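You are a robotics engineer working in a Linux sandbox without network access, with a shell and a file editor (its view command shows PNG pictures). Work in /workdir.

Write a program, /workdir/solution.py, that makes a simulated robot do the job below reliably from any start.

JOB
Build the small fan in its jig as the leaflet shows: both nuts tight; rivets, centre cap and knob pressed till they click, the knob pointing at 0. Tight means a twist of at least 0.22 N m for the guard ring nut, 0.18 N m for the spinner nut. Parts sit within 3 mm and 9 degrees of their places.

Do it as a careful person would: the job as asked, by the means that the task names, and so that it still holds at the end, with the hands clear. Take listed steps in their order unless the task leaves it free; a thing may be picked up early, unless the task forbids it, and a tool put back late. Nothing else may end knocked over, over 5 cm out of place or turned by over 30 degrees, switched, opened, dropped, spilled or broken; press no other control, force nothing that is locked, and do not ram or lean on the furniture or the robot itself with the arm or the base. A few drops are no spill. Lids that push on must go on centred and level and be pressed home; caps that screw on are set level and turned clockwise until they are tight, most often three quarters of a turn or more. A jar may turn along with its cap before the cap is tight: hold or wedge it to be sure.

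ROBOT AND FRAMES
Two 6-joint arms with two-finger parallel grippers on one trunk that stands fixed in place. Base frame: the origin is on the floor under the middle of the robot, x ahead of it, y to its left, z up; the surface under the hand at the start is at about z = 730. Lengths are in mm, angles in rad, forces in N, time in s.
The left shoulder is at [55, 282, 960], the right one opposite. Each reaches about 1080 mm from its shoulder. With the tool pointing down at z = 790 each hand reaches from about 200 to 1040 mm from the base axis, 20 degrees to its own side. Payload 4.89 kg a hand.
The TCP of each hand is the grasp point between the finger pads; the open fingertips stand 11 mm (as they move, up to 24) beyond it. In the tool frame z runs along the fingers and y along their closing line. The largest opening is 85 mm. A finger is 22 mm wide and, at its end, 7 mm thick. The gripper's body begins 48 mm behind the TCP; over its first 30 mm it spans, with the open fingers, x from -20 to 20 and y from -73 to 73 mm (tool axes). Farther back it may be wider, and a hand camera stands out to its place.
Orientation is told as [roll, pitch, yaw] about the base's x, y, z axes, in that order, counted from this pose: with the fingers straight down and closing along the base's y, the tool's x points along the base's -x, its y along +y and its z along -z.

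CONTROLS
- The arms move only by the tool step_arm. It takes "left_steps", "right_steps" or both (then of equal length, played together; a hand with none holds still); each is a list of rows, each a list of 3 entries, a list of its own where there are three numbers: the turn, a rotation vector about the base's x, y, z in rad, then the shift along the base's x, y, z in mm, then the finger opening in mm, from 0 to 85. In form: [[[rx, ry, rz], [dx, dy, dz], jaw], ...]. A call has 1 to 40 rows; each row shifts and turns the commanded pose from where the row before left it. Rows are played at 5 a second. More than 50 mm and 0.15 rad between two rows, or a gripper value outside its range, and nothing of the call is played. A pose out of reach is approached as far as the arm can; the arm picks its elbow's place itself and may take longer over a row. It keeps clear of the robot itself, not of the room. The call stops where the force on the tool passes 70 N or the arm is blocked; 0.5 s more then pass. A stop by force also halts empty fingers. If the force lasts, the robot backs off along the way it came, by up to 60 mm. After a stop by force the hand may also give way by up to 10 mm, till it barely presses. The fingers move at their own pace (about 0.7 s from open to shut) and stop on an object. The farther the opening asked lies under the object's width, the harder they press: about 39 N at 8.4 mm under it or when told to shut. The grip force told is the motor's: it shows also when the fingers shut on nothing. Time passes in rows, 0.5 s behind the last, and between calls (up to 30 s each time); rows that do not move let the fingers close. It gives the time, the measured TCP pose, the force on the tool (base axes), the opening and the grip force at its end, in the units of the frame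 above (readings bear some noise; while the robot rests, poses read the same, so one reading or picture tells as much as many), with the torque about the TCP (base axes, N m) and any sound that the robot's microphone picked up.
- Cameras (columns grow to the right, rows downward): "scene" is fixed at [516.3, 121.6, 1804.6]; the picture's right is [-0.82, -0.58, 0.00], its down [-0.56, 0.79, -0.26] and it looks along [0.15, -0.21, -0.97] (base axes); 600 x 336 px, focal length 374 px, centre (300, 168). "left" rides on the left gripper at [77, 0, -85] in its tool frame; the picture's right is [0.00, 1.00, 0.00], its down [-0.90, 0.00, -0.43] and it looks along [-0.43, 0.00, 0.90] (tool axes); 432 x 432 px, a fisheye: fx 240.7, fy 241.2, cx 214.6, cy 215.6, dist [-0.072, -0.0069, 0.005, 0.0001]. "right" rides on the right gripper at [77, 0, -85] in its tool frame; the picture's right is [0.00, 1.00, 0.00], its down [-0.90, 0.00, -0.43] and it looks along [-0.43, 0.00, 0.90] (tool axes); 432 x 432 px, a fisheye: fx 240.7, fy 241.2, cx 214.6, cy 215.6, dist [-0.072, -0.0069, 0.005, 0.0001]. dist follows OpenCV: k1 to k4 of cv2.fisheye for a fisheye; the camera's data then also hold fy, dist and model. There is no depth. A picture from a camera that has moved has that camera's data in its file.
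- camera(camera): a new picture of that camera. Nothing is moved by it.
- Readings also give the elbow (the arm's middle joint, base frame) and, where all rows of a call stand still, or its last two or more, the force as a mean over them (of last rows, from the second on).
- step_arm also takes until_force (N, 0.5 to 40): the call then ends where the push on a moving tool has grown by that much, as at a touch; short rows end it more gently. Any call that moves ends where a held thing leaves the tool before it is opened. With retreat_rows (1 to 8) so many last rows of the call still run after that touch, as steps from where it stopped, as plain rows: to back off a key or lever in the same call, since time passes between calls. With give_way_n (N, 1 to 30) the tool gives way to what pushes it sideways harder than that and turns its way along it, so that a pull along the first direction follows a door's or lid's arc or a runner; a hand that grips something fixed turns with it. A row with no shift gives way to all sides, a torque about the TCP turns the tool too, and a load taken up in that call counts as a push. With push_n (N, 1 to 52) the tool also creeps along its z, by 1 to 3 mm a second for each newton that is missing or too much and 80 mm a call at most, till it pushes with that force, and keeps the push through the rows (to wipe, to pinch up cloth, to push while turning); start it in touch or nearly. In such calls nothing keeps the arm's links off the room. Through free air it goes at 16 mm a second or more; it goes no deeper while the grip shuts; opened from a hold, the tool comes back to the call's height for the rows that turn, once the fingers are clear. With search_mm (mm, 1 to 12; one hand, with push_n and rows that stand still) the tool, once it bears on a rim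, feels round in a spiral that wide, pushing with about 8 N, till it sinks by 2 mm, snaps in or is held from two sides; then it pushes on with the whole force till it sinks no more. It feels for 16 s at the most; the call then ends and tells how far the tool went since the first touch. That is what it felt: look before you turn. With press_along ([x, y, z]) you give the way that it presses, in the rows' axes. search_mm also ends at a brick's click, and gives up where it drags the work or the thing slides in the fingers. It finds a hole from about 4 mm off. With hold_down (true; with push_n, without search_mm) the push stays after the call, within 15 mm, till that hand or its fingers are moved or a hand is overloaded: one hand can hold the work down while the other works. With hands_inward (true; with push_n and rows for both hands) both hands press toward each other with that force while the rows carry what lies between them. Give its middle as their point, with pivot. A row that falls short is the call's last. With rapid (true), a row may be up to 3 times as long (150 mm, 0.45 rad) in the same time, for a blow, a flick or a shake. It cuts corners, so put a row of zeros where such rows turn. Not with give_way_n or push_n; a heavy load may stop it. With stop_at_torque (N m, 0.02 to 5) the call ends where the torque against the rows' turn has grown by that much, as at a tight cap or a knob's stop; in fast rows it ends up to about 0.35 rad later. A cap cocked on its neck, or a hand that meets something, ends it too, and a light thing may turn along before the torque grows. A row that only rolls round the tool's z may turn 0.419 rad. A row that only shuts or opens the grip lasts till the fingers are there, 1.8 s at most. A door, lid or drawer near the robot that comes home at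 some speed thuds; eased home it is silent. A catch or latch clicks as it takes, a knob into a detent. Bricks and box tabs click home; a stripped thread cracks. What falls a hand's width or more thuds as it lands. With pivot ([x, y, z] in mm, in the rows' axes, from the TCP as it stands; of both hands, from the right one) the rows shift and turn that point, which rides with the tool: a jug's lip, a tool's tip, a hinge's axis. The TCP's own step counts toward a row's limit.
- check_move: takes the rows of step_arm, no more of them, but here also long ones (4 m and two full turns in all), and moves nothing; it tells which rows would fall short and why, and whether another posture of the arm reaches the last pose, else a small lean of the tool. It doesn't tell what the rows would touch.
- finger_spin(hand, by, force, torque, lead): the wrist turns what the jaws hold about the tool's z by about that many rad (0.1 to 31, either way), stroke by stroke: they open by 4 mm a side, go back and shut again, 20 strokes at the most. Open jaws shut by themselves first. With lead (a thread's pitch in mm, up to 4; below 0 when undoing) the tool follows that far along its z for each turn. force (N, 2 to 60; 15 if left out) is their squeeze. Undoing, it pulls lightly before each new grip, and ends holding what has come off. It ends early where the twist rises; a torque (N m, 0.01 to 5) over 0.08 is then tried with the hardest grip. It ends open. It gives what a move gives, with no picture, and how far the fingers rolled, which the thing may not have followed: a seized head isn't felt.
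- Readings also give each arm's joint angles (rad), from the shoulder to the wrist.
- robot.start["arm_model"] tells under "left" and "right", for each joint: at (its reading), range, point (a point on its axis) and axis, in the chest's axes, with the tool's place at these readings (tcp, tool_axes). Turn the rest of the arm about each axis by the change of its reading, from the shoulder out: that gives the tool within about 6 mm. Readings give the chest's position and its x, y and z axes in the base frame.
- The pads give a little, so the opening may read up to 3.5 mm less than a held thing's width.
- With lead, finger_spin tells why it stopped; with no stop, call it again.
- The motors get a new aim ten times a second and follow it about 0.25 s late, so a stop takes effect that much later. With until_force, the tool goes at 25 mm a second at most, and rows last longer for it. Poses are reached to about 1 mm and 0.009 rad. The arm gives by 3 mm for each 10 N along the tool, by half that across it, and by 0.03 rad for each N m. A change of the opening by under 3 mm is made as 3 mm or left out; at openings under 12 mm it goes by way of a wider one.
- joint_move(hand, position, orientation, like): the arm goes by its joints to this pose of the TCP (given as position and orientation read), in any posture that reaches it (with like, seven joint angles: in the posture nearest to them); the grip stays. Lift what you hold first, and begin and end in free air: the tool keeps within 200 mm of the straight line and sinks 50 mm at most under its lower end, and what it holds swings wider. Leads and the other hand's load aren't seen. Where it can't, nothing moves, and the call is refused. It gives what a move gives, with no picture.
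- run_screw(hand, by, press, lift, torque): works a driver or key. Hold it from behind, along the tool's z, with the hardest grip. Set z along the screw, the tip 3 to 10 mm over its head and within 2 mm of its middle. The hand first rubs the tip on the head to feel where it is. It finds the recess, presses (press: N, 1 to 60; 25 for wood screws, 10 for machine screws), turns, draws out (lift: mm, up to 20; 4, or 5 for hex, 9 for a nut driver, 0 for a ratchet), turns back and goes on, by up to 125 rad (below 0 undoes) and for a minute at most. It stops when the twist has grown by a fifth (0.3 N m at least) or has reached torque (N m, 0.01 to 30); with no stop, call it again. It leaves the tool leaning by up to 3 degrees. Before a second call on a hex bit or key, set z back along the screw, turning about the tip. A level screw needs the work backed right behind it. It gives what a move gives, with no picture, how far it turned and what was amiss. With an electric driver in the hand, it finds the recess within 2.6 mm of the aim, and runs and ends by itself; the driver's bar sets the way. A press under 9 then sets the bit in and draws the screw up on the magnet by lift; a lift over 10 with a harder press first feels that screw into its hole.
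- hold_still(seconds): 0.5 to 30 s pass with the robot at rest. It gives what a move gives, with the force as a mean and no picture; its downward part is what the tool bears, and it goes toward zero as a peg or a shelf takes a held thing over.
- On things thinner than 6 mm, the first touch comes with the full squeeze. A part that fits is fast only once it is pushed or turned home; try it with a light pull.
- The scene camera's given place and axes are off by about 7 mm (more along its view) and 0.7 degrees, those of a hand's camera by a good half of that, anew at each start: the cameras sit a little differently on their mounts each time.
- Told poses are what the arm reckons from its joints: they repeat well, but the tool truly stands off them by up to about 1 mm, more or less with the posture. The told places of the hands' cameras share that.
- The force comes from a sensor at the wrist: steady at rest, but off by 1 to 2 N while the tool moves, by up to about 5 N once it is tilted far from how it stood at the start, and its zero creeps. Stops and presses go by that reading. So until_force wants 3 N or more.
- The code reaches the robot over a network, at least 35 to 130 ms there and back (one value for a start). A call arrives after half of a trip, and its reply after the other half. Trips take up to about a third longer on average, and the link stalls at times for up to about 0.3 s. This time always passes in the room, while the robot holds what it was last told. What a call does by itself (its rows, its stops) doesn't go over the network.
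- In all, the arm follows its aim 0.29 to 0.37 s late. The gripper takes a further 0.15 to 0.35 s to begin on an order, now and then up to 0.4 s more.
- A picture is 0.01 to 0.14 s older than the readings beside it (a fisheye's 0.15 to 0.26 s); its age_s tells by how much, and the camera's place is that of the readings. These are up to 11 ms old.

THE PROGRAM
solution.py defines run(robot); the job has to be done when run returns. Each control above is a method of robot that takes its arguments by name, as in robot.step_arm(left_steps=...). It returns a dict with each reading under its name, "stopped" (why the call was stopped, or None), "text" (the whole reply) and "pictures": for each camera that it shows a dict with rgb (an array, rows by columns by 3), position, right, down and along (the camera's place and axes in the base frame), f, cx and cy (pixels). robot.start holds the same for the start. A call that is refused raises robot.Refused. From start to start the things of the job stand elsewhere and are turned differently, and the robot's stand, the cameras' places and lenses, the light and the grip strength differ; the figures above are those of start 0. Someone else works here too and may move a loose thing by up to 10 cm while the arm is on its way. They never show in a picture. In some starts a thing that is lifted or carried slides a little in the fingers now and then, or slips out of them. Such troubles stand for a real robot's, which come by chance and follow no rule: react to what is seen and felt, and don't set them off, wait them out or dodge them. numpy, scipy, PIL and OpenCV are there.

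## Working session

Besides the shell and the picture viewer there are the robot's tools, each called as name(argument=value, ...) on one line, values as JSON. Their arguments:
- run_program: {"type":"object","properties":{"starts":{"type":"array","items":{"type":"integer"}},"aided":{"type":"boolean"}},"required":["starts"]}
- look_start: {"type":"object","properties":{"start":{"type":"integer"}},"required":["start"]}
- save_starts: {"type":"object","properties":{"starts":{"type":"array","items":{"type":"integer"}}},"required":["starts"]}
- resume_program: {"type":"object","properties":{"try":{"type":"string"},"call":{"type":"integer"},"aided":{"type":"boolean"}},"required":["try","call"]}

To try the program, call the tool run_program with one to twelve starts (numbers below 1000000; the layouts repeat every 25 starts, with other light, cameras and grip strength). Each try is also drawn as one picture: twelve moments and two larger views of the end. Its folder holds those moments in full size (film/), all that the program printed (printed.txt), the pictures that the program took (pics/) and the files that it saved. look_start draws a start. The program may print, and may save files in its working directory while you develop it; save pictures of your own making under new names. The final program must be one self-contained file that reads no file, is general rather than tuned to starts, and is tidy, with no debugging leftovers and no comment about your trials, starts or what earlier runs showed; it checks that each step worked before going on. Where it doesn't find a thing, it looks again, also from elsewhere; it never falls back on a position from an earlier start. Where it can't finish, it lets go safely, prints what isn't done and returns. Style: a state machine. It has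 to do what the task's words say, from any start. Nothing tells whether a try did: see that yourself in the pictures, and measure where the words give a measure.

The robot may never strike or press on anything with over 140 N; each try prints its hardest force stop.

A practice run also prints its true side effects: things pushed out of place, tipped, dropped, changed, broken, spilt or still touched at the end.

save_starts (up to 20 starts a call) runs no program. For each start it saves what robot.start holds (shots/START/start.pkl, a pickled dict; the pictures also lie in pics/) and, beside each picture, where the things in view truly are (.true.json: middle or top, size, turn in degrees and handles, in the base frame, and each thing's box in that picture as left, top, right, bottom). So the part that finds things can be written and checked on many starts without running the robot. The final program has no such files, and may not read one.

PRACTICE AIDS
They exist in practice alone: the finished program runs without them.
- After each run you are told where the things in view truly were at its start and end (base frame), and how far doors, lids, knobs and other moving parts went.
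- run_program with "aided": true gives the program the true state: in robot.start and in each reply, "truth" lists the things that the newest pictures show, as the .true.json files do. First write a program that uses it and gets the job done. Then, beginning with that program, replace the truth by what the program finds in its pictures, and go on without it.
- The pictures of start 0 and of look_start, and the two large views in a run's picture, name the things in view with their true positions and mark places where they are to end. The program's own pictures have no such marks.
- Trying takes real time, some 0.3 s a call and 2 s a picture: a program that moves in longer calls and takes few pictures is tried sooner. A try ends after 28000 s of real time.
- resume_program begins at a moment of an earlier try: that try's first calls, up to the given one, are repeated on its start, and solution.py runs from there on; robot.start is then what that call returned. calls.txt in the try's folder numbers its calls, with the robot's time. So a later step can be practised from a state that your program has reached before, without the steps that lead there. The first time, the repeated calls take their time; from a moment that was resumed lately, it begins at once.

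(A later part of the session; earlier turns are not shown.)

```bash
cd /workdir && cat src/e_parts.py
```

```text
# ---------------------------------------------------------------- the parts

# tool: the tool's pose in the part's frame.  builds: whether the grasp serves to build the part in, and
# not just to move it.  short: how far above its seat the part may be let go.
Grasp = namedtuple("Grasp", "cost tool width builds short", defaults=(True, 0.0))
# Where fingers can close on a part in any attitude: the point between them and their closing line.
Nip = namedtuple("Nip", "cost point across width")


def pinch(point, yaw, lean, width, side=0.0):
    """The tool's pose with the point on the line of its fingertips, that far to the camera's side."""
    return tool_pose(point, yaw, lean) @ pose([-side, 0, -fingertip(width)])


class Part:
    """A round part that is held by its sides.  Its frame lies in the middle of its underside."""

    folds = 0            # it looks the same after each of so many turns; 0 for any turn
    grip_yaws = (0.0,)   # the turns of the tool with which it is gripped, but for those of its folds
    most_lean = 0.3      # how far the tool may lean as it is built in
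    offset = np.zeros(3)  # from half its height to the middle of its bulk
    give = (8, 8, 0.6, 0.02, 0.02, 0.3)  # how far it may lie from a guess
    viewing = 150.0      # how far the camera keeps from it for a close look
    hollow = 0.0         # the radius of the round hole in its underside
    play = 0.06          # how far it may turn about the tool's axis as the fingers shut
    overturns = True         # whether it can come to lie upside down
    side_tilt = np.pi / 2    # its tilt when it rests on its side
    fallen_colour = None     # the feature that sets it off wherever it may fall, if that is not its colour

    def __init__(self, name, colour, radius, height, width, lowest):
        self.name, self.colour, self.radius, self.height = name, colour, radius, height
        self.width, self.lowest = width, lowest
        self.middle, self.sole = UP * height / 2 + self.offset, radius - 0.5
        self.tint = (self.fallen_colour or colour) + "ness"

    def outline(self, eye):
        return drum(self.colour, self.radius - 0.2, 0, self.height, eye) + self.crown(self.radius - 0.3, eye)

    def crown(self, radius, eye):
        """The stretch of its top's rim, or from below its underside's, that is seen against its own side."""
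        rim = circle("any", UP * self.height, radius, 36) if eye[2] > 0 else circle("any", 0, self.sole, 36)
        return [subset(rim, (np.sum(rim.outward * unit(eye - rim.points), 1) > 0.12)
                       & (abs(eye[2] - self.height / 2) > self.height))]

    def marks(self, eye):
        """The edges that tell how it is turned."""
        return []

    def shape(self, eye):
        return self.outline(eye) + self.marks(eye)

    def underside_marks(self):
        return [circle("dark", 0, self.hollow, int(20 + self.hollow))] if self.hollow else []

    def any_outline(self, eye):
        """The outline from any side and against any background."""
        return recoloured(self.outline(eye), "any") if self.fallen_colour == "black" else self.outline(eye)

    def silhouette(self, eye):
        """The edges of the patch of colour that it makes."""
        return self.any_outline(eye)

    def any_side(self, eye):
        """With it, the marks that tell its top from its underside."""
        steep = unit(eye - self.middle)[2]
        marks = self.marks(eye) if steep > 0.4 else self.underside_marks() if steep < -0.4 else []
        return self.any_outline(eye) + marks

    def pattern(self, mean):
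        """How much a spot looks like it; mean(feature, inner, outer, z) is that of a ring around the spot."""
        return mean("greenness", 0, 21, self.height) - mean("greenness", 29, 34, self.height / 2)

    def plane(self):
        """The height at which the pattern is looked for."""
        return self.height

    def body(self):
        """Points that span it."""
        rim = heading(np.arange(12) * np.pi / 6) * self.radius
        return np.vstack([rim, rim + UP * self.height])

    def solids(self):
        """Sets of points that span what cannot be seen through, the largest first."""
        return [self.body()]

    def heart(self):
        """The middle of its largest patch of colour."""
        return self.middle

    def skin(self):
        """Points all over it."""
        rim = heading(np.arange(36) * np.pi / 18) * self.width / 2
        return np.vstack([rim + UP * z for z in np.linspace(0, self.height, 4)])

    def stack(self, P):
        """The room that it takes, as upright rings."""
        centre = apply(P, self.middle)
        radius = self.radius + self.height / 2 * np.sin(tilt_of(P))
        return [(*centre[:2], 0, radius, apply(P, self.body())[:, 2].max())]

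    def turns(self, P):
        count = self.folds or 24
        return [P @ pose(yaw=2 * np.pi * k / count) for k in range(count)]

    def attitudes(self, count=160, yaws=(0.0,)):
        """Rotations spread over all the ways in which it may come to rest after a fall."""
        return [Rotation.from_euler("zyz", [yaw, tilt, 2.4 * k]).as_matrix()
                for k, tilt in enumerate(np.arccos(np.linspace(1, -1, count))) for yaw in yaws]

    def grasps(self, P):
        return [Grasp(abs(lean) + 0.3 * min(1.0, abs(lean) / self.most_lean),
                      pinch(UP * (self.lowest + (11 - abs(20 * lean)) * np.sin(abs(lean))), yaw, lean, self.width,
                            20 * lean), self.width, abs(lean) <= self.most_lean)
                for lean in (0.0, 0.02, 0.045, 0.1, -0.1, 0.2, -0.2, 0.3, -0.3) for yaw in self.grip_yaws]

    def nips(self):
        lines = heading(np.arange(12) * np.pi / 6)
        return ([Nip(0.0, self.middle, line, self.width) for line in heading(np.arange(12) * np.pi / 12)]
                + [Nip(0.5, self.middle + line * (self.width / 2 - 6), UP, self.height) for line in lines])

    def lies(self):
        """The ways to let go of it on the board, so that it falls upright or stays on its side: cost, and its up."""
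        tilts = [(tilt + 0.2, tilt) for tilt in (0.25, 0.5, 0.75, 0.95)] + [(2.5, self.side_tilt)]
        return [(0.0, UP)] + [(cost, way * np.sin(tilt) + UP * np.cos(tilt))
                              for cost, tilt in tilts if tilt for way in heading(np.arange(24) * np.pi / 12)]

    def rests(self, floor, P):
        """The poses in which it may be set down on the floor (a level pose) when it now lies at P."""
        return [floor @ pose(yaw=yaw_of(P))]

    def settled(self, P):
        """How it lies after it has been let go at P."""
        return P

    def guesses(self, cell, spot):
        """How it may lie, seen at the spot: flat, or sloping from the board's edge down to the table."""
        x, y, _ = apply(inverse(cell.jig), spot)
        around = heading(np.arange(180) * np.pi / 90)
        borne = on_board(x + self.radius * around[:, 0], y + self.radius * around[:, 1])
        beyond = self.radius * np.cos(np.pi * borne.mean())
        poses = [cell.in_jig([x, y, floor]) for floor, likely in (
            (BOARD_TOP, beyond < 2.2), (0.0, beyond > self.radius - 3)) if likely]
        if beyond > 0.3 and borne.any():
            slope = 0.4
            for _ in range(6):
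                overhang = self.radius + (beyond - self.height / 2 * np.sin(slope)) / np.cos(slope)
                slope = np.arcsin(min(0.7, BOARD_TOP / overhang))
            middle = pose([x, y, self.radius * np.sin(slope) + self.height / 2 * np.cos(slope)],
                          turn(unit(np.cross(around[borne].sum(0), UP)) * slope))
            poses.append(cell.jig @ middle @ pose(-self.middle))
        return poses


class RingNut(Part):
    most_lean = 0.05
    overturns = False
    fallen_colour = "black"

    def outline(self, eye):
        bore = [circle(self.colour, UP * self.height * (eye[2] > 0), 12.6, 32, inward=True)]
        return drum(self.colour, self.radius, 0, self.height, eye, 32) + bore * int(abs(unit(eye)[2]) > 0.3)

    def shape(self, eye):
        return recoloured(self.outline(eye), "any")

    def silhouette(self, eye):
        return drum(self.tint, self.radius, 0, self.height, eye, 32)

    def pattern(self, mean):
        darker = np.clip((mean("light", 14, 19, 14) - mean("light", 0, 9, 14)) / 0.35, 0, 1)
        filled = mean("greyness", 0, 5, 7) * (1 - darker)
        return mean("greyness", 14, 19, 14) - np.maximum(filled, mean("greyness", 27, 32, 7))


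class Hub(Part):
    folds = 3
    grip_yaws = np.arange(8) * np.pi / 12

    def marks(self, eye):
        z = self.height
        slot = polygon("dark", [(19, 5.25, z), (10.3, 5.25, z), (10.3, -5.25, z), (19, -5.25, z)], 2.5, False)
        return repeated(slot, 3) + self.bore(z)

    def underside_marks(self):
        return self.bore(0.0)

    def bore(self, z):
        return repeated([segment("dark", (4.4, -6, z), (4.4, 6, z), (1, 0, 0), 6)], 3)

    def pattern(self, mean):
        return super().pattern(mean) * np.clip((mean("light", 20, 23, 18) - mean("light", 0, 18, 18)) / 0.1, 0, 1)


class Cap(Part):
    hollow = 21.3

    def outline(self, eye):
        return drum("green", 24.3, 0, self.height - 2.0, eye) + self.crown(23.0, eye)

    def pattern(self, mean):
        holes = mean("light", 19, 22, 16) - mean("light", 0, 18, 16)
        return super().pattern(mean) * np.clip(2 - holes / 0.05, 0, 1)


class Spinner(Part):
    most_lean = 0.05
    hollow = 2.5
    side_tilt = 1.85

    def outline(self, eye):
        return (beside(drum("grey", self.radius, 0, 2.5, eye), eye, 16.0, 2.5, self.height)
                + beside(drum("grey", 15.7, 2.5, self.height, eye, 36), eye, self.radius + 0.5, 0, 2.5)
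                + self.crown(13.6, eye) * int(eye[2] > 0))

    def any_outline(self, eye):
        rim = circle("any", UP * 19.5, 15.3, 36)
        sight = rim.points - eye
        before_flange = np.linalg.norm(rim.points + sight * 17 / abs(sight[:, 2:]) - UP * 2.5, axis=1) < 19
        return self.outline(eye) + [subset(rim, before_flange & (np.sum(rim.outward * sight, 1) > 0))]

    def pattern(self, mean):
        whiteness = np.clip(2 + (mean("light", 0, 13, 21) - mean("light", 27, 32, 3)) / 0.2, 0, 1)
        solid = np.minimum(mean("greyness", 0, 8, 14), mean("greyness", 15, 19, 3))
        return whiteness * solid - mean("greyness", 27, 32, 3)

    def plane(self):
        return 8.0

    def body(self):
        rim = heading(np.arange(12) * np.pi / 6)
        return np.vstack([rim * self.radius, rim * self.width / 2 + UP * self.height])

    def skin(self):
        return np.vstack([super().skin(), heading(np.arange(36) * np.pi / 18) * self.radius + UP * 1.5])

    def nips(self):
        return [Nip(cost, UP * z, line, width) for cost, z, width in ((0.0, 13.0, self.width), (0.3, 2.0, 42.0))
                for line in heading(np.arange(12) * np.pi / 12)]


class Knob(Part):
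    folds = 1
    grip_yaws = (np.arange(8) + 0.5) * np.pi / 4
    hollow = 3.0
    play = 0.01
    fallen_colour = "black"

    def outline(self, eye):
        return drum("grey", 15.0, 0, self.height - 1.5, eye, 40) + self.crown(13.6, eye)

    def silhouette(self, eye):
        return drum(self.tint, 15.0, 0, self.height - 1.5, eye, 40)

    def marks(self, eye):
        return polygon("light", [(-1.3, -4.3, self.height), (13, 0, self.height), (-1.3, 4.3, self.height)], 1.5)

    def pattern(self, mean):
        return mean("greyness", 0, 12, 16) - mean("greyness", 19, 24, 8)


class Guard(Part):
    """The basket and the grille: each has a rim with four tabs."""

    folds = 4
    grip_yaws = np.arange(6) * np.pi / 12
    viewing = 240.0
    give = (16, 16, 3, 0.03, 0.03, 0.3)
    tab_reach, hole_circle = 132.0, 120.6
    overturns = False
    fallen_colour = "grey"

    def tabs(self):
        return heading(POST_ANGLES) * self.hole_circle

    def body(self):
        rings = [heading(np.arange(24) * np.pi / 12) * radius + UP * z for radius, z in self.underside]
        return np.vstack([*rings, heading(POST_ANGLES) * self.tab_reach + UP * self.tab_floor])

    def solids(self):
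        rim = [[heading(angle + side) * radius + UP * z for side in (0, np.pi / 12) for radius in (107, 110)
                for z in (self.underside[-1][1], self.profile[-1][2])] for angle in np.arange(24) * np.pi / 12]
        return [spanned((0, 0, *self.profile[0][1:])), *np.array(rim),
                *(spanned((x, y, self.tab_radius, self.tab_top)) for x, y, _ in self.tabs())]

    def heart(self):
        return UP * self.profile[0][2]

    def stack(self, P):
        base = P[2, 3] + self.radius * np.sin(tilt_of(P))
        return ([(*P[:2, 3], inner, outer, base + top) for inner, outer, top in self.profile]
                + [(*tab[:2], 0, self.tab_radius, base + self.tab_top) for tab in apply(P, self.tabs())])

    def border(self, eye):
        """The edges that stay in sight when more is built on it."""
        return self.rim(eye) + self.tab_edges()

    def tab_outlines(self, colour, half, z):
        corners = [(self.radius + 3, -half, z), (self.tab_reach, -half, z), (self.tab_reach, half, z),
                   (self.radius + 3, half, z)]
        edges = [*polygon(colour, corners, 5, False),
                 circle("any", np.array([self.hole_circle, 0, self.tab_floor]), 3.3, 8, inward=True)]
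        R = turn(UP * np.pi / 4)
        return repeated([Edge(edge.feature, *(part @ R.T for part in edge[1:])) for edge in edges], 4)

    def attitudes(self):
        return super().attitudes(400)[:100]

    def nips(self):
        return []

    def guesses(self, cell, spot):
        return [pose([*spot[:2], cell.jig[2, 3] + BOARD_TOP])]


class Basket(Guard):
    play = 0.01
    tab_floor, tab_top, tab_radius = 44.0, 50.0, 18.0
    underside = ((43, 0), (80, 10), (110, 33))
    profile = ((0, 46, 3), (46, 58, 6), (58, 68, 9), (68, 77, 12), (77, 85, 16), (85, 92, 21), (92, 98, 27),
               (98, 110, 45))

    def outline(self, eye):
        return self.rim(eye) + [circle("any", UP * 3, 13.0, 20, inward=True), circle("grey", UP * 3, 43.0, 24)]

    def rim(self, eye):
        rim = circle("grey", UP * 45, self.radius, 60)
        return [subset(rim, np.sum(rim.outward * (eye - rim.points), 1) < 0)]

    def tab_edges(self):
        return self.tab_outlines("grey", 13.0, 47.0)

    def marks(self, eye):
        return self.tab_edges() + repeated([circle("any", np.array([30.5, 0, 3]), 3.0, 6, inward=True)], 4)

    def pattern(self, mean):
        return mean("greyness", 17, 40, 3) - np.maximum(mean("greyness", 0, 8, 2), mean("greyness", 70, 100, 15))

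    def plane(self):
        return 3.0

    def grasps(self, P):
        return [Grasp(abs(lean) + abs(angle), pinch(heading(angle) * 108 + UP * 35, angle + flip, lean, 3.0), 3.0)
                for lean in (0.0, 0.15, -0.15) for angle in (0.0, np.pi / 12, -np.pi / 12)
                for flip in (np.pi / 2, -np.pi / 2)]


class Grille(Guard):
    tab_floor, tab_top, tab_radius = 3.0, 3.0, 14.0
    underside = ((110, 0),)
    profile = ((0, 21, 43), (21, 80, 26), (80, 97, 21), (97, 104, 15), (104, 110, 9))

    def outline(self, eye):
        return self.rim(eye) + [circle("any", UP * self.height, 20.0, 24)]

    def rim(self, eye):
        return drum("green", self.radius, 0, 8.5, eye, 72)

    def tab_edges(self):
        return self.tab_outlines("green", 8.8, 2.0)

    def marks(self, eye):
        return self.tab_edges()

    def pattern(self, mean):
        return 1.5 * (mean("greenness", 104, 110, 6) - mean("greenness", 115, 121, 6))

    def plane(self):
        return 6.0


class Blade(Part):
    """Its frame lies under the middle of its foot, with x along the rib."""

    folds = 1
    offset = np.array([53.0, 0.0, -2.5])
    viewing = 140.0
    play = 0.01
    side_tilt = None
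    across, normal = np.array([0.0, 0.96, 0.28]), np.array([0.0, -0.28, 0.96])     # of its plate

    def plate(self):
        half = np.array([28.0, 28.4, 31.3, 31.9, 29.5, 27.4, 26.8, 27.9])
        points = [53, 0, 0] + heading(np.radians(np.arange(-140, 141, 20))) * np.r_[half[:0:-1], half][:, None]
        return points + UP * (4.5 + 0.29 * points[:, 1:2])

    def foot(self, eye):
        """The foot's top with the root of the rib, and those upright edges that stand against the background."""
        z = self.height
        corners = [(4, 1.4, z), (4, 5, z), (-4, 5, z), (-4, -5, z), (4, -5, z), (4, -1.4, z)]
        edges = polygon("any", corners, 1.2, False)
        edges += [segment("any", (5, s * 1.4, z), (14, s * 1.4, z), (0, s, 0), 5) for s in (-1, 1)]
        if eye[0] < -20 and abs(eye[1]) < 15:
            edges += [segment("lime", (-4, s * 5, 3), (-4, s * 5, z), (0, s, 0), 4) for s in (-1, 1)]
        return edges

    def outline(self, eye):
        return self.foot(eye) + polygon("green", self.plate(), 4, False)

    def any_outline(self, eye):
        above = (eye - self.middle) @ self.normal > 0
        rib = (block("any", (8, -1.4, 4.7), (45, 1.4, self.height), eye, 2.0) if above
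               else [segment("any", (12, 0, 3.5), (48, 0, 3.5), (0, 1, 0), 18)])
        foot = block("green", (-4, -5, 0), (4, 5, self.height), eye, 1.5)
        plate = np.vstack([(17, -6, 2.8), self.plate(), (17, 6, 6.2)])
        return rib + foot + polygon("green", plate, 4, False)

    def pattern(self, mean):
        return mean("greenness", 0, 24, 5) - mean("greenness", 35, 40, 5)

    def plane(self):
        return 13.0

    def root(self):
        """Points that span the foot and the root of the rib."""
        return np.array([(x, s * y, z) for x, y in ((-4, 5), (4, 5), (25, 2)) for s in (-1, 1)
                         for z in (0, self.height)])

    def body(self):
        return np.vstack([self.plate(), self.root()])

    def solids(self):
        return [self.plate(), self.root()]

    def skin(self):
        rim = np.vstack([(17, -6, 2.8), self.plate(), (17, 6, 6.2)])
        plate = [rim + share * (self.middle - rim) for share in (0, 0.15, 0.3, 0.5, 0.75)]
        rib = [(x, 0, z) for x in np.arange(4, 46, 4) for z in (4, 9, self.height)]
        return np.vstack([*plate, (rim[1:] + rim[:-1]) / 2, rib, self.root()[:8]])

    def stack(self, P):
        top = apply(P, self.body())[:, 2].max()
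        return [(*apply(P, [x, 0, 8])[:2], 0, radius, top) for x, radius in ((0, 7), (14, 8), (32, 19), (53, 30))]

    def nips(self):
        lines = [(1.5 * abs(roll), turn([roll, 0, 0])[:, 1]) for roll in (0.0, 0.3, -0.3, 0.55, -0.55)]
        return [*(Nip(cost, np.array([x, 0, 13.5]), line, self.width) for cost, line in lines for x in (12, 21, 32)),
                *(Nip(cost + 0.2, UP * 7.0, line, 10.0) for cost, line in lines[:3]),
                Nip(0.5, self.middle + [4, 0, 0], self.across, 59.0),
                *(Nip(0.5, self.middle + (x, 0, 0) + y * self.across, self.normal, 2.0)
                  for x, y in ((18, 0), (12, 16), (12, -16), (0, 19), (0, -19)))]

    def grasps(self, P):
        return [Grasp(abs(lean), pinch([23, 0, self.lowest + 7 * np.sin(abs(lean))], 0, lean, self.width), self.width)
                for lean in (0.0, 0.08, 0.16, 0.24)]

    def attitudes(self):
        return super().attitudes(70, np.arange(20) * np.pi / 10)

    def settled(self, P):
        return P @ pose(axes=turn([0, 0.08, 0]))

    def guesses(self, cell, spot):
        held = [cell.in_jig(place) for place in HOLDERS]
        near = [P for P in held if np.linalg.norm((apply(P, self.middle) - spot)[:2]) < 14]
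        middle, lying = [*spot[:2], cell.jig[2, 3] + BOARD_TOP + 4.3], pose(axes=turn([-0.22, 0.025, 0]))
        return near or [pose(middle, yaw=yaw) @ lying @ pose(-self.middle) for yaw in np.arange(0, 2 * np.pi, 0.12)]


class Rivet(Part):
    """Its frame lies at the tip of its shank, with z toward the head."""

    offset = UP * 5.0
    give = (8, 8, 0.7, 0.04, 0.04, 0.3)
    viewing = 135.0
    play = 0.02

    def outline(self, eye):
        shank = (flanks("black", (2.8, 4.5), (2.8, 12), eye, 1.1) + flanks("black", (1.5, 1.2), (2.8, 4.5), eye, 1.1)
                 + drum("black", 1.3, 0.9, 1.2, eye, 8)[1:2])
        return beside(drum("black", 7.0, 12, 24, eye, 28), eye, 3.2, 0, 12) + beside(shank, eye, 7.6, 11.5, 24.5)

    def pattern(self, mean):
        darker = np.clip((mean("black", 0, 5, 17) - mean("black", 13, 18, 17)) / 0.8, 0, 1)
        return darker * np.clip(2 * mean("greyness", 0, 5, 17), 0, 1)

    def plane(self):
        return 9.0

    def body(self):
        rim = heading(np.arange(8) * np.pi / 4)
        return np.vstack([rim * radius + UP * z for radius, z in ((2, 0), (7, 12), (7, 24))])

    def stack(self, P):
        head, shank = apply(P, [UP * 18, UP * 5])
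        lying = np.sin(tilt_of(P))
        return [(*head[:2], 0, 7 + 2 * lying, head[2] + 7), (*shank[:2], 0, 3 + 2 * lying, shank[2] + 5)]

    def guesses(self, cell, spot):
        x, y, z = apply(inverse(cell.jig), spot)
        poses = [P for P in cell.sockets() if np.linalg.norm(apply(P, self.middle) - spot) < 17]
        if z > RAISED:
            return poses
        belly = np.array([(2.8, 0, 2), (2.8, 0, 6), (2.8, 0, 10), (7, 0, 15), (7, 0, 21),
                          *((0, y, z) for y in (-7, 7) for z in (12, 24))])
        around = apply(cell.jig, [(x + dx, y + dy, 0) for dx in (-5, 5) for dy in (-5, 5)])
        for floor in set(np.round(np.clip(cell.ground(around, ()) - cell.jig[2, 3], 0, RACK_TOP), 1)):
            if floor < RACK_TOP:
                poses.append(self.lying(cell.in_jig([x, y, floor]), np.pi))
            for yaw in np.arange(24) * np.pi / 12:
                for tilt in (1.59, 1.75, 1.9, 2.05, 2.2):
                    P = self.lying(cell.in_jig([x, y, floor], yaw), tilt)
                    if np.all(apply(P, belly)[:, 2] > cell.ground(apply(P, belly), (), -2.5) - 1.0):
                        poses.append(P)
                        break
        return poses

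    def lying(self, floor, tilt):
        """The rivet with its head on the floor, its belly (x) down and its shank toward the floor's -x."""
        return floor @ pose(UP * 7 * (np.sin(tilt) - np.cos(tilt)), turn([0, tilt, 0])) @ pose(-self.middle)

    def nips(self):
        return [Nip(0.0, UP * 18.0, line, self.width) for line in heading(np.arange(12) * np.pi / 12)]

    def lies(self):
        return [(abs(tilt - 1.59), way * np.sin(tilt) + UP * np.cos(tilt))
                for tilt in (0.6, 1.1, 1.59, 2.0) for way in heading(np.arange(24) * np.pi / 12)]

    def rests(self, floor, P):
        tilt = 2.05 if tilt_of(P) > 2.6 else 1.59
        return [self.lying(floor @ pose(yaw=yaw), tilt) for yaw in np.arange(8) * np.pi / 4] + [floor]

    def settled(self, P):
        floor = apply(P, self.middle) - UP * 7 * (np.sin(tilt_of(P)) - np.cos(tilt_of(P)))
        return self.lying(pose(floor, yaw=np.arctan2(P[1, 2], P[0, 2])), 1.59)

    def turns(self, P):
        if 0.5 < tilt_of(P) < 2.6:
            return [P @ pose(yaw=np.arctan2(-P[2, 1], -P[2, 0]))]
        return super().turns(P)

    def grasps(self, P):
        tilt, head = tilt_of(P), self.width
        if tilt <= 0.5:
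            leans = ((0, 0), (0, 4), (0, -4), (0.15, 4), (0.3, 6), (0.4, 7), (0.5, 7), (0.6, 7), (-0.3, -6))
            return [Grasp(abs(lean) + 0.02 * abs(side),
                          pinch(UP * (self.lowest + (11 - abs(side)) * np.sin(abs(lean))), 0, lean, head, side),
                          head, True, 2.5) for lean, side in leans]
        if tilt >= 2.6:
            return [Grasp(abs(lean), pinch(UP * (22 - 18 * abs(lean)), yaw, np.pi + lean, head, side), head, False)
                    for side in (6.5, -6.5) for yaw in (0, np.pi) for lean in (0, 0.1, -0.1)]
        return self.crosswise(tilt)

    def crosswise(self, tilt):
        """Grasps from above on a lying rivet; the one that leaves its head to the other hand serves to build."""
        # Each way: its cost, the gripped place on the axis, the pads' offset from it, their turn, the width.
        ways = [(0.3 + 0.02 * abs(off), 18.0, [off, 0], 0, self.width) for off in (0, -5, 5, 9, 12)]
        ways += [(0.9, 8.0, [off, 0], 0, 5.6) for off in (-8.5, -12)]
        ways += [(0.7 + 0.03 * abs(off), 12.4, [0, off], np.pi / 2, 23.2) for off in (0, 6, -6, 8, -8) if tilt < 1.72]
        ways = [(cost + 2 * abs(skew), z, off, yaw + flip + skew, width)
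                for cost, z, off, yaw, width in ways for flip in (0, np.pi) for skew in (0, 0.22, -0.22)]
        leans = ([0, 0, 0], [0.1, 0, 0], [-0.1, 0, 0], [0, 0.1, 0], [0, -0.1, 0])
        return [Grasp(cost + 0.12 * (4.8 - depth) + 3 * np.linalg.norm(lean),
                      pose(UP * z, turn([0, -tilt, 0]) @ turn(lean)) @ pinch([*off, -depth], yaw, 0, width),
                      width, cost == 0 and tilt < 1.72)
                for cost, z, off, yaw, width in [(0, 8.0, [-8.5, 0], np.pi, 5.6), *ways]
                for depth in (4.8, 2.5) for lean in leans]


BASKET = Basket("basket", "grey", 109.3, 50.0, 3.0, 35.0)
RING_NUT = RingNut("guard ring nut", "grey", 21.2, 14.0, 42.5, 5.0)
HUB = Hub("hub", "green", 24.5, 18.0, 49.0, 6.0)
BLADE = Blade("blade", "green", 30.0, 14.5, 2.8, 9.6)
SPINNER = Spinner("spinner nut", "grey", 21.0, 21.0, 31.0, 7.0)
GRILLE = Grille("grille", "green", 109.3, 43.0, 40.0, 31.0)
RIVET = Rivet("rivet", "black", 7.0, 24.0, 14.0, 16.0)
CAP = Cap("centre cap", "green", 24.5, 16.0, 49.0, 4.0)
KNOB = Knob("knob", "grey", 16.0, 16.0, 29.5, 4.0)
```

```bash
cd /workdir && cat src/f_find.py src/g_cell.py
```

```text
# ---------------------------------------------------------------- finding the parts

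# A part that has tumbled may lie any way up, or lean on something.
Found = namedtuple("Found", "part pose trust tumbled", defaults=(False,))
LEAST_TRUST, SURE = 0.4, 2.0


def spots(cell, view, part):
    """The places in the view that look like the part, best first."""
    size, reach = (1.5 if part is RIVET else 2.0 if part.radius < 50 else 3.0), min(part.radius, 40.0)
    names = ("greyness", "greenness", "light", "black")
    centre = [*(view.eye + view.camera[:3, 2] * 120)[:2], cell.jig[2, 3] + BOARD_TOP + part.plane()]
    half = (0.8 if part is RIVET else 1.0) * (view.eye[2] - centre[2]) + part.radius
    maps, seen, points = view.plan(pose(centre), min(360.0, half), size, names)
    x, y, _ = np.moveaxis(apply(inverse(cell.jig), points), -1, 0)

    def mean(name, inner, outer, _):
        ring = outer / size, inner / size - (inner == 0)
        known = seen & ((x > TABLE_FRONT) | (inner < reach))
        return disc_mean(maps[names.index(name)] * known, *ring) / np.maximum(disc_mean(known, *ring), 0.2)

    in_sight = disc_mean(seen, part.radius / size) > (0.5 if isinstance(part, Guard) else 0.85)
    score = part.pattern(mean) * in_sight * (x > TABLE_FRONT - 12) * (x < 170) * (np.abs(y) < -WALL_Y - 30)
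    return [points[k] for k in peaks(score, 1.5 * reach / size, 0.25, 8 if part is RIVET else 4)]


def likeness(view, part, P):
    """How well the colours in and around the part, at that pose, are those of its pattern."""
    def mean(name, inner, outer, z):
        radii = np.sqrt(np.linspace(inner ** 2, outer ** 2, 7)[1::2])
        ring = (radii[:, None, None] * heading(np.arange(30) * np.pi / 15)).reshape(-1, 3)
        centre = part.middle * [1, 1, 0] + UP * z
        points = apply(P, centre) + ring if part is RIVET else apply(P, centre + ring)
        pixels = view.project(points)
        seen = view.shows(pixels)
        return view.sample(name, pixels[seen]).mean() if seen.any() else 0.0

    return float(np.clip(part.pattern(mean) / 0.55, 0, 1))


def best_turn(views, part, P, span, marks=None):
    """The pose turned about its own axis, by up to the span either way, so that its marks are borne out best."""
    turns = [P @ pose(yaw=yaw) for yaw in np.arange(-span, span, min(0.07, 2.0 / part.radius))]
    return max(turns, key=lambda T: sum(
        view.best_offset(T, joined((marks or part.marks)(apply(inverse(T), view.eye))), 0)[1] for view in views))


def locate(views, part, guesses, search):
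    """The part's pose that the views bear out best, starting from the guesses."""
    def promise(P):
        return sum(view.best_offset(P, joined(part.outline(apply(inverse(P), view.eye))), search, 2.0)[1]
                   for view in views)

    def explains(found):
        points = sum(len(edge.points) for view in views
                     for edge in part.outline(apply(inverse(found.pose), view.eye)))
        return (found.trust - 0.3) * points

    give, fits = part.give, []
    for guess in sorted(guesses, key=promise, reverse=True)[:3]:
        about = pose(apply(guess, part.middle))
        P, share = fit(views, part.outline, guess, give, (5, 4, 3, 2, 1.5), search, about)
        if part.marks(views[0].eye):
            P = best_turn(views, part, P, np.pi / part.folds)
            P, share = fit(views, part.shape, P, give, (3, 2, 1.5), about=pose(apply(P, part.middle)))
        fits.append(Found(part, P, share * np.mean([likeness(view, part, P) for view in views])))
    return max(fits, key=explains, default=Found(part, pose(), 0.0))


def best_fit(*fits):
    return max(fits, key=lambda result: result[1])


def fit_turning(views, part, shape, guess, give, span, **options):
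    """Like fit, but with a scan of the turns within the span: the few marks of a guard are easily missed."""
    P, share = fit(views, shape, guess, give, **options)
    if not isinstance(part, Guard):
        return P, share
    return best_fit((P, share), fit(views, shape, best_turn(views, part, P, span), give, **options))


def colouring(views, part, P):
    """How well the colour is the part's (0 to 1), at those points inside it that the views show."""
    inside, colours = apply(P, 0.25 * part.heart() + 0.75 * part.solids()[0]), []
    for view in views:
        pixels = view.project(inside)
        colours += [*view.sample(part.tint, pixels[view.shows(pixels)])]
    return sum(colours) / max(len(colours), 10)


def judged(views, part, P, share, tumbled=False):
    """The part at that pose, trusted by the share of its edges that is borne out and by its colour."""
    return Found(part, P, share * min(1.15, 1.4 * colouring(views, part, P)), tumbled)


def fit_near(views, part, guess, give, search):
    """The part as found by a fit that starts at the guess, or by one that first scans around it."""
    return judged(views, part, *best_fit(*(fit(views, part.shape, guess, give, (4, 3, 2, 1.5), pixels)
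                                           for pixels in (0, search))))


def in_hand(view, part, shape, held):
    """How the part sits in the fingers: its pose in the tool frame."""
    pads, give = view.tool @ pose([0, 0, fingertip(view.opening) - 5]), (1.0, 0.5, 0.4, 0.01, 0.012, part.play)
    P, share = fit_turning([view], part, shape, view.tool @ held, give, 0.15, about=pads)
    return inverse(view.tool) @ P if share > 0.3 else held


def centre_of(found):
    return apply(found.pose, found.part.middle)


def coincide(found, other):
    reach = max(9.0, 0.7 * min(found.part.radius, other.part.radius))
    return np.linalg.norm(centre_of(found) - centre_of(other)) < reach


def distinct(candidates, least):
    """The most trusted of the candidates, such that no two take the same room."""
    kept = []
    for found in sorted(candidates, key=lambda found: -found.trust):
        if found.trust > least and all(np.linalg.norm((centre_of(found) - centre_of(other))[:2])
                                       > 0.7 * (found.part.radius + other.part.radius) for other in kept):
            kept.append(found)
    return kept


def things_in(cell, view, parts):
    """The parts of these kinds that lie loose in the view."""
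    return [locate([view], part, part.guesses(cell, spot), 6) for part in parts for spot in spots(cell, view, part)]


# ---------------------------------------------------------------- finding a part that has tumbled

def strays(cell, view, part):
    """The places, nearest first, at which the view shows a patch of the part's colour that nothing known explains."""
    view, table = cell.unexplained(view, part), cell.jig[2, 3]
    (colour,), seen, points = view.plan(pose([*view.eye[:2], table + 15]), 280, 2.0, [part.tint])
    x, y, _ = np.moveaxis(apply(inverse(cell.jig), points), -1, 0)
    colour *= seen & (x > TABLE_FRONT) & (x < 170) & (np.abs(y) < -WALL_Y - 30)
    solid = cv2.morphologyEx(colour, cv2.MORPH_OPEN, np.ones((4, 4), np.uint8))
    rays = [np.linspace(view.eye, points[k], 80) for k in peaks(disc_mean(solid, min(part.radius, 24) / 2), 22, 0.3)]
    return [ray[np.argmax(ray[:, 2] < np.maximum(cell.ground(ray, cell.rings()) + 8, table + 16))] for ray in rays]


def blob(cell, views, part, near):
    """The place near that one at which the views agree best on a patch of the part's colour."""
    steps = np.arange(-60, 61, 4.0)
    places = np.stack(np.meshgrid(steps, steps, np.arange(-130, 81, 5.0)), -1).reshape(-1, 3)
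    score = np.exp(-np.sum((places / [120, 120, 400]) ** 2, 1)) * (places[:, 2] > cell.jig[2, 3] - near[2])
    for view in (cell.unexplained(view, part) for view in views):
        radius = min(part.radius, 24) * view.focal[0] / np.linalg.norm(near - view.eye)
        solid = cv2.morphologyEx(view.features[part.tint] * view.free, cv2.MORPH_OPEN, np.ones((5, 5), np.uint8))
        patch = disc_mean(solid, radius)
        score *= 0.05 + map_coordinates(patch, view.project(near + places).T[::-1], order=1)
    return near + places[np.argmax(score)]


def evidence(cell, views, found):
    """The edge points that the views bear out, less those that they do not; sinking in or floating counts against."""
    part, P, total = found.part, found.pose, 0.0
    for view in views:
        for edge in joined(part.any_side(apply(inverse(P), view.eye))):
            pixels, _, good, seen = view.seek(P, edge, 1.5)
            good &= np.linalg.norm(pixels - view.project(apply(P, edge.points)), axis=1) < 1.2
            total += np.sum(good) - np.sum(seen & ~good)
    points = apply(P, part.body())
    sunk = np.max(cell.floor(points) - points[:, 2])
    afloat = np.min(points[:, 2] - cell.ground(points, [ring for other in cell.loose + cell.built
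                                                        if not coincide(found, other)
                                                        for ring in other.part.stack(other.pose)], 3.0))
    return total / len(views) - 6 * max(0.0, sunk - 2.5) - 2 * np.clip(afloat - 2.5, 0, 10)


def locate_tumbled(cell, views, part, spot):
    """The pose of a part that lies with its heart near the spot, any way up."""
    def promise(P):
        return sum(view.best_offset(P, joined(part.silhouette(apply(inverse(P), view.eye))), 16, 4.0)[1]
                   for view in views)

    def refit(shape, P, give, reaches, search=0):
        return judged(views, part, *fit(views, shape, P, give, reaches, search, pose(apply(P, part.middle))), True)

    guesses = sorted((pose(spot, R) @ pose(-part.heart()) for R in part.attitudes()), key=promise)[-12:]
    rough = sorted((refit(part.silhouette, P, (15, 15, 15, 0.2, 0.2, 0.2), (7, 5, 4, 3), 16) for P in guesses),
                   key=lambda found: found.trust)[-4:]
    flip = pose(part.middle, turn([np.pi, 0, 0])) @ pose(-part.middle)
    poses = [P for found in rough for P in (found.pose, found.pose @ flip) if part.overturns or P[2, 2] > 0]
    if part.marks(views[0].eye):
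        poses = [best_turn(views, part, P, np.pi / part.folds, part.any_side) for P in poses]
    fits = [refit(part.any_side, P, (4, 4, 4, 0.1, 0.1, 0.1), (4, 3, 2, 1.5)) for P in poses]
    return max(fits, key=lambda found: evidence(cell, views, found))


def reconsider(cell, views, usual, spot):
    """The part as it was found in one of its usual poses, unless the views speak for another."""
    part, views = usual.part, [cell.down_to(view, spot[2]) for view in views]
    other = locate_tumbled(cell, views, part, spot)
    if tilt_of(other.pose) < 0.5 and not cell.is_raised(other):
        again = locate(views, part, part.guesses(cell, centre_of(other)), 6)
        usual = max(usual, again, key=lambda found: found.trust)
    alike = (np.linalg.norm(centre_of(usual) - centre_of(other)) < 3.5
             and usual.pose[:3, 2] @ other.pose[:3, 2] > np.cos(0.25))
    better = not alike and evidence(cell, views, other) > evidence(cell, views, usual) + 4
    return other if other.trust > LEAST_TRUST and (better or usual.trust <= LEAST_TRUST) else usual


# ---------------------------------------------------------------- the work cell

SWEEP = [(-130, 170), (-110, 330), (-130, -170), (-170, -350), (10, -280), (10, 280), (-120, 470), (-120, -470),
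         (-200, 70), (-200, -70), (0, 0)]


class Cell:
    """Both hands, the jig's pose and what stands in the way; moves through free air."""

    def __init__(self, robot):
        self.left, self.right = Hand(robot, "left", robot.start), Hand(robot, "right", robot.start)
        self.jig = pose([800.0, -50.0, 730.0])
        self.loose, self.built = [], []
        self.unseen = 170.0      # how high things may stand that are not known
        self.blocked = []        # tool poses on the way to which the fingers met something
        self.daring = 0.0        # how much less room than usual will do for a grasp

    def in_jig(self, position, yaw=0.0):
        return self.jig @ pose(position, yaw=yaw)

    def is_raised(self, found):
        return centre_of(found)[2] - self.jig[2, 3] > RAISED

    def holes(self):
        """The rivets' seats, once the grille is on."""
        return [pose([*tab[:2], self.jig[2, 3] + RIVET_SEAT]) for found in self.built if found.part is GRILLE
                for tab in apply(found.pose, GRILLE.tabs())]

    def sockets(self):
        """The poses in which a rivet may stand loose."""
        return [self.in_jig([*hole, RACK_TOP - 12]) for hole in RACK_HOLES] + [raised(P, 2.5) for P in self.holes()]

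    def hand_for(self, point):
        return self.left if apply(inverse(self.jig), point)[1] > 0 else self.right

    def hands_for(self, found):
        """The hands that may take the part, each with its cost.  A lying rivet goes from the right to the left."""
        y = apply(inverse(self.jig), centre_of(found))[1]
        if found.part is RIVET and tilt_of(found.pose) > 0.5:
            return [(self.right, 0.0)]
        return [(hand, np.interp(-hand.side * y, (0, 1, 400), (0, 0.1, 0.6)))
                for hand, most in ((self.left, 150), (self.right, 420)) if -hand.side * y < most]

    # ---- room

    def rings(self, without=None, built=True):
        """The room that the parts take."""
        return [ring for found in self.loose + self.built * built if found is not without
                for ring in found.part.stack(found.pose)]

    def floor(self, points):
        """The height of the board or the table under each point."""
        return self.jig[2, 3] + BOARD_TOP * on_board(*apply(inverse(self.jig), points).T[:2])

    def ground(self, points, rings, margin=0.0):
        """The height of whatever stands under each point, or within margin of it."""
        fixed = np.c_[apply(self.jig, FIXED_RINGS[:, :3])[:, :2], FIXED_RINGS[:, 2:] + [0, 0, self.jig[2, 3]]]
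        cx, cy, inner, outer, top = np.vstack([fixed, np.reshape(rings, (-1, 5))]).T
        away = np.hypot(points[:, :1] - cx, points[:, 1:2] - cy)
        on_rings = (away < outer + margin) & ((away > inner - margin) | (inner == 0))
        x, y, _ = apply(inverse(self.jig), points).T[..., None]
        near, far, right, left, high = FIXED_BOXES.T
        on_boxes = (x > near - margin) & (x < far + margin) & (y > right - margin) & (y < left + margin)
        return np.maximum((on_rings * top).max(1), (on_boxes * (self.jig[2, 3] + high)).max(1))

    def clearance(self, hand, T, opening, rings, margin, load=(), floor=0.0):
        """How far the hand, with the load's points (tool frame), is above everything and above the floor."""
        points = apply(T, np.vstack([hull(round(opening)), np.reshape(load, (-1, 3))]))
        wrist = hand.reach.solve(T).wrist - UP * 65
        return min(np.min(points[:, 2] - np.maximum(self.ground(points, rings, margin), self.jig[2, 3] + floor)),
                   np.min(wrist[:, 2] - self.ground(wrist, rings, 60.0)))

    def covers(self, point, margin=0.0):
        """Whether the point lies under or over the basket, once that is built in."""
        return bool(self.built) and np.linalg.norm((point - self.jig[:3, 3])[:2]) < BASKET.radius + margin

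    def is_below(self, found):
        """Whether the part lies under the basket, or close to that."""
        return self.covers(centre_of(found), 50.0) and centre_of(found)[2] < self.jig[2, 3] + MOTOR_TOP

    def clearance_below(self, T, opening, found, margin, load=()):
        """Like clearance, for a hand that reaches in under the basket to take that part."""
        points = apply(T, np.vstack([hull(round(opening)), np.reshape(load, (-1, 3))]))
        basket = self.built[0].pose
        covered = self.ground(points, BASKET.stack(basket), 8.0) > basket[2, 3]
        roof = np.interp(np.linalg.norm((points - basket[:3, 3])[:, :2], axis=1) - 8.0, *zip(*BASKET.underside))
        return min(np.min(points[:, 2] - self.ground(points, self.rings(without=found, built=False), margin)),
                   np.min(np.where(covered, basket[2, 3] + roof - 4.0 - points[:, 2], np.inf)))

    def off_wall(self, hand, T):
        """The spare room between the arm and the wall."""
        corners = apply(T, [(97, 0, -85), (0, 73, -48), (0, -73, -48), (0, 50, 12), (0, -50, 12)])
        y = apply(inverse(self.jig), np.vstack([hand.reach.solve(T).wrist, corners]))[:, 1]
        return min(y[:3].min() - 72, y[3:].min() - 20) - WALL_Y

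    def reaches(self, hand, T):
        return min(hand.reach.solve(T)[:3]) > 3 and self.off_wall(hand, T) > 0

    def within_reach(self, hand, T):
        """The pose, shifted level till the arm reaches it."""
        inward = unit((hand.reach.base - T[:3, 3]) * [1, 1, 0])
        for _ in range(100):
            posture = hand.reach.solve(T)
            way = ((posture.stretch < 2) * inward - (posture.room < 0) * inward
                   + (self.off_wall(hand, T) < 0) * self.jig[:3, 1])
            if not way.any():
                break
            T = shifted(T, 3.0 * way)
        return T

    # ---- moves

    def crossing(self, hand, goal):
        """Poses from where the hand is to the goal, turning the way that its last joint allows."""
        start = hand.aim
        normal = np.cross(start[:3, 2], goal[:3, 2])
        swing = unit(normal) * np.arctan2(np.linalg.norm(normal), start[:3, 2] @ goal[:3, 2])
        short = yaw_of((turn(swing) @ start[:3, :3]).T @ goal[:3, :3])
        for twist in (short, short - np.sign(short) * 2 * np.pi):
            count = int(max(2, distance(start, goal) / 25, np.hypot(twist, np.linalg.norm(swing)) / 0.11)) + 1
            path = [pose(start[:3, 3] + s * (goal - start)[:3, 3], turn(s * swing) @ start[:3, :3])
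                    @ pose(yaw=s * twist) for s in np.linspace(0, 1, count + 1)]
            if np.abs(np.diff([hand.reach.solve(T).roll for T in path])).max() < 2.0:
                break
        return path

    def travel(self, hand, goal, load=(), rest=2):
        """Go up as far as is needed, across, and slowly down to the goal."""
        rings, opening = self.rings(), max(hand.width, hand.jaw)
        room = self.clearance(hand, goal, opening, rings, 0.0, load)
        if room < -8.0:
            raise Setback(f"there is no room for the {hand.name} hand")
        path = self.crossing(hand, raised(goal, np.clip(50.0 - room, 0.0, 22.0)))
        floor = max(self.unseen, BOARD_TOP + GRILLE.height - 7.0)
        lifts = np.array([max(0.0, 12.0 - self.clearance(hand, T, opening, rings, 16.0, load, floor)) for T in path])
        heights = np.array([T[2, 3] for T in path])
        needed = maximum_filter(heights + lifts, 3, mode="nearest")
        roof = np.minimum(np.maximum.accumulate(needed), np.maximum.accumulate(needed[::-1])[::-1])
        rows, last = [], hand.aim
        for T in [self.within_reach(hand, raised(T, lift)) for T, lift in zip(path, roof - heights)]:
            if np.abs(T - last).max() > 1e-3:
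                rows += hand.line(T, 40.0, last)
            last = T
        hand.glide(rows + hand.line(goal, 11.0, last), rest)

    def park(self, hand):
        x, y = (470.0, 620.0) if hand is self.left else (520.0, -330.0)
        place = tool_pose([x, self.jig[1, 3] + y, 1060.0])
        if distance(hand.aim, place) > 60:
            self.travel(hand, place, rest=0)

    def take(self, hand):
        """Make room for this hand."""
        self.park(self.right if hand is self.left else self.left)
        return hand

    # ---- looking

    def look(self, hand, target, away, yaw=0.0, lean=-0.3):
        """A picture of the target from that far along the camera's axis, or from as near as is safe."""
        def aimed(further, more_lean):
            T = tool_pose(target, yaw, lean + more_lean) @ pose(-CAMERA_PLACE - further * CAMERA_AXIS)
            reached = self.within_reach(hand, T)
            return distance(T, reached) + 90 * more_lean, reached

        rings = self.rings()
        for further in np.arange(away, away + 200, 8):
            _, T = min((aimed(further, more) for more in (0.0, 0.15, 0.3, 0.45)), key=lambda option: option[0])
            if all(self.clearance(hand, T, opening, rings, 16.0, floor=self.unseen) > 16
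                   for opening in (OPEN, hand.width)):
                break
        else:
            raise Setback("there is no room to look from")
        self.travel(self.take(hand), T)
        if hand.width < OPEN - 3:
            hand.grip(OPEN)
        return hand.picture()

    def look_twice(self, hand, target, away, lean=-0.3):
        sides = sorted((-0.3 * away, 0.3 * away), key=lambda side: abs(target[1] + side - hand.aim[1, 3]))
        return [self.look(hand, target + [0, side, 0], away, lean=lean) for side in sides]

    def look_aslant(self, hand, target, away):
        """Two pictures of the target from the side: from outside the basket, or over its middle if it lies in it."""
        x, y, _ = self.jig[:3, 3] - target
        inside = self.covers(target) and target[2] > self.jig[2, 3] + MOTOR_TOP
        yaw = np.clip(np.arctan2(-y if inside else y, abs(x)), -1.2, 1.2)
        return [self.look(hand, target, away, yaw + side, 0.0 if inside else 0.3) for side in (-0.5, 0.5)]

    def beside_fan(self, view):
        """The view without the fan and the jig's posts."""
        bodies = [FAN_BASE, np.vstack([MOTOR, SHAFT]), *POST_BODIES]
        if len(self.built) > 1:
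            bodies.append(spanned((0, 0, 26, 176), (0, 0, 92, 130), (0, 0, 92, 100)))
        if len(self.built) > 7:
            bodies += [spanned((0, 0, 112, 136), (0, 0, 112, 120))]
            bodies += [spanned((x, y, 14, 125), (x, y, 14, 145)) for x, y, _ in POSTS]
        return view.past(*(apply(self.jig, body) for body in bodies))

    def solids(self, with_motor):
        """The bodies of all known things; those of the motor and the basket's plate only if asked for."""
        bodies = [apply(self.jig, body) for body in (FAN_BASE, SHAFT, *POST_BODIES, *[MOTOR] * with_motor)]
        return bodies + [apply(found.pose, body) for found in self.loose + self.built
                         for body in found.part.solids()[not with_motor and found.part is BASKET:]]

    def unexplained(self, view, part):
        """The view without the known things that might be taken for the part."""
        return view.past(*self.solids(part.tint == "greyness"))

    def down_to(self, view, height):
        """The view without what the known things hide of a place at that height."""
        return view.past(*(np.maximum(body, [-np.inf, -np.inf, height]) for body in self.solids(True)
                           if body[:, 2].max() > height + 12))

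    def take_stock(self, view, wanted):
        """Bring the list of loose parts up to date with the view; wanted tells how many there are of each."""
        def in_plain_sight(found, view):
            ray = unit(centre_of(found) - view.eye)
            return ray[2] < -0.87 and view.shows(view.project(apply(found.pose, found.part.body()))).all()

        tumbled = [found for found in self.loose if found.tumbled
                   and not (in_plain_sight(found, view) and colouring([view], found.part, found.pose) < 0.3)]
        view = self.beside_fan(view)
        kept = [found for found in self.loose if not found.tumbled and not in_plain_sight(found, view)]
        ranked = [found for found in distinct(things_in(self, view, wanted) + kept, LEAST_TRUST)
                  if not any(coincide(found, other) for other in tumbled)]
        self.loose = tumbled + [found for k, found in enumerate(ranked) if wanted[found.part] + (found.part is RIVET)
                                > sum(other.part is found.part for other in ranked[:k])]

    def survey(self):
        """Find the jig, and with it the true seats of both cameras."""
        hand, self.unseen = self.take(self.right), 170.0
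        for place in ([600, -60, 1040], [680, -60, 1070], [600, 40, 1070], [600, -180, 1070]):
            self.travel(hand, tool_pose(place))
            jig = spot_jig(hand.picture(), self.jig[2, 3])
            if jig is not None:
                break
        else:
            raise Setback("the jig is not in sight")
        self.jig, self.unseen = level(jig, self.jig[2, 3]), 70.0
        views = []
        for hand in (self.right, self.left):
            self.take(hand)
            views.append([])
            for place, yaw, lean in (([-75, 0, 250], 0, 0), ([-120, 0, 190], 0, 0.5), ([-80, 15, 210], 1.57, 0),
                                     ([-60, 0, 175], 0, -0.3), ([-80, -15, 210], -1.57, 0)):
                self.travel(hand, self.within_reach(hand, tool_pose(apply(self.jig, place), yaw, lean)))
                views[-1].append(hand.picture())
        mounts, jig, borne_out = calibrate(views, self.jig)
        if borne_out < 0.45:
            raise Setback("the pictures of the jig do not agree")
        (self.right.mount, self.left.mount), self.jig = mounts, jig
```

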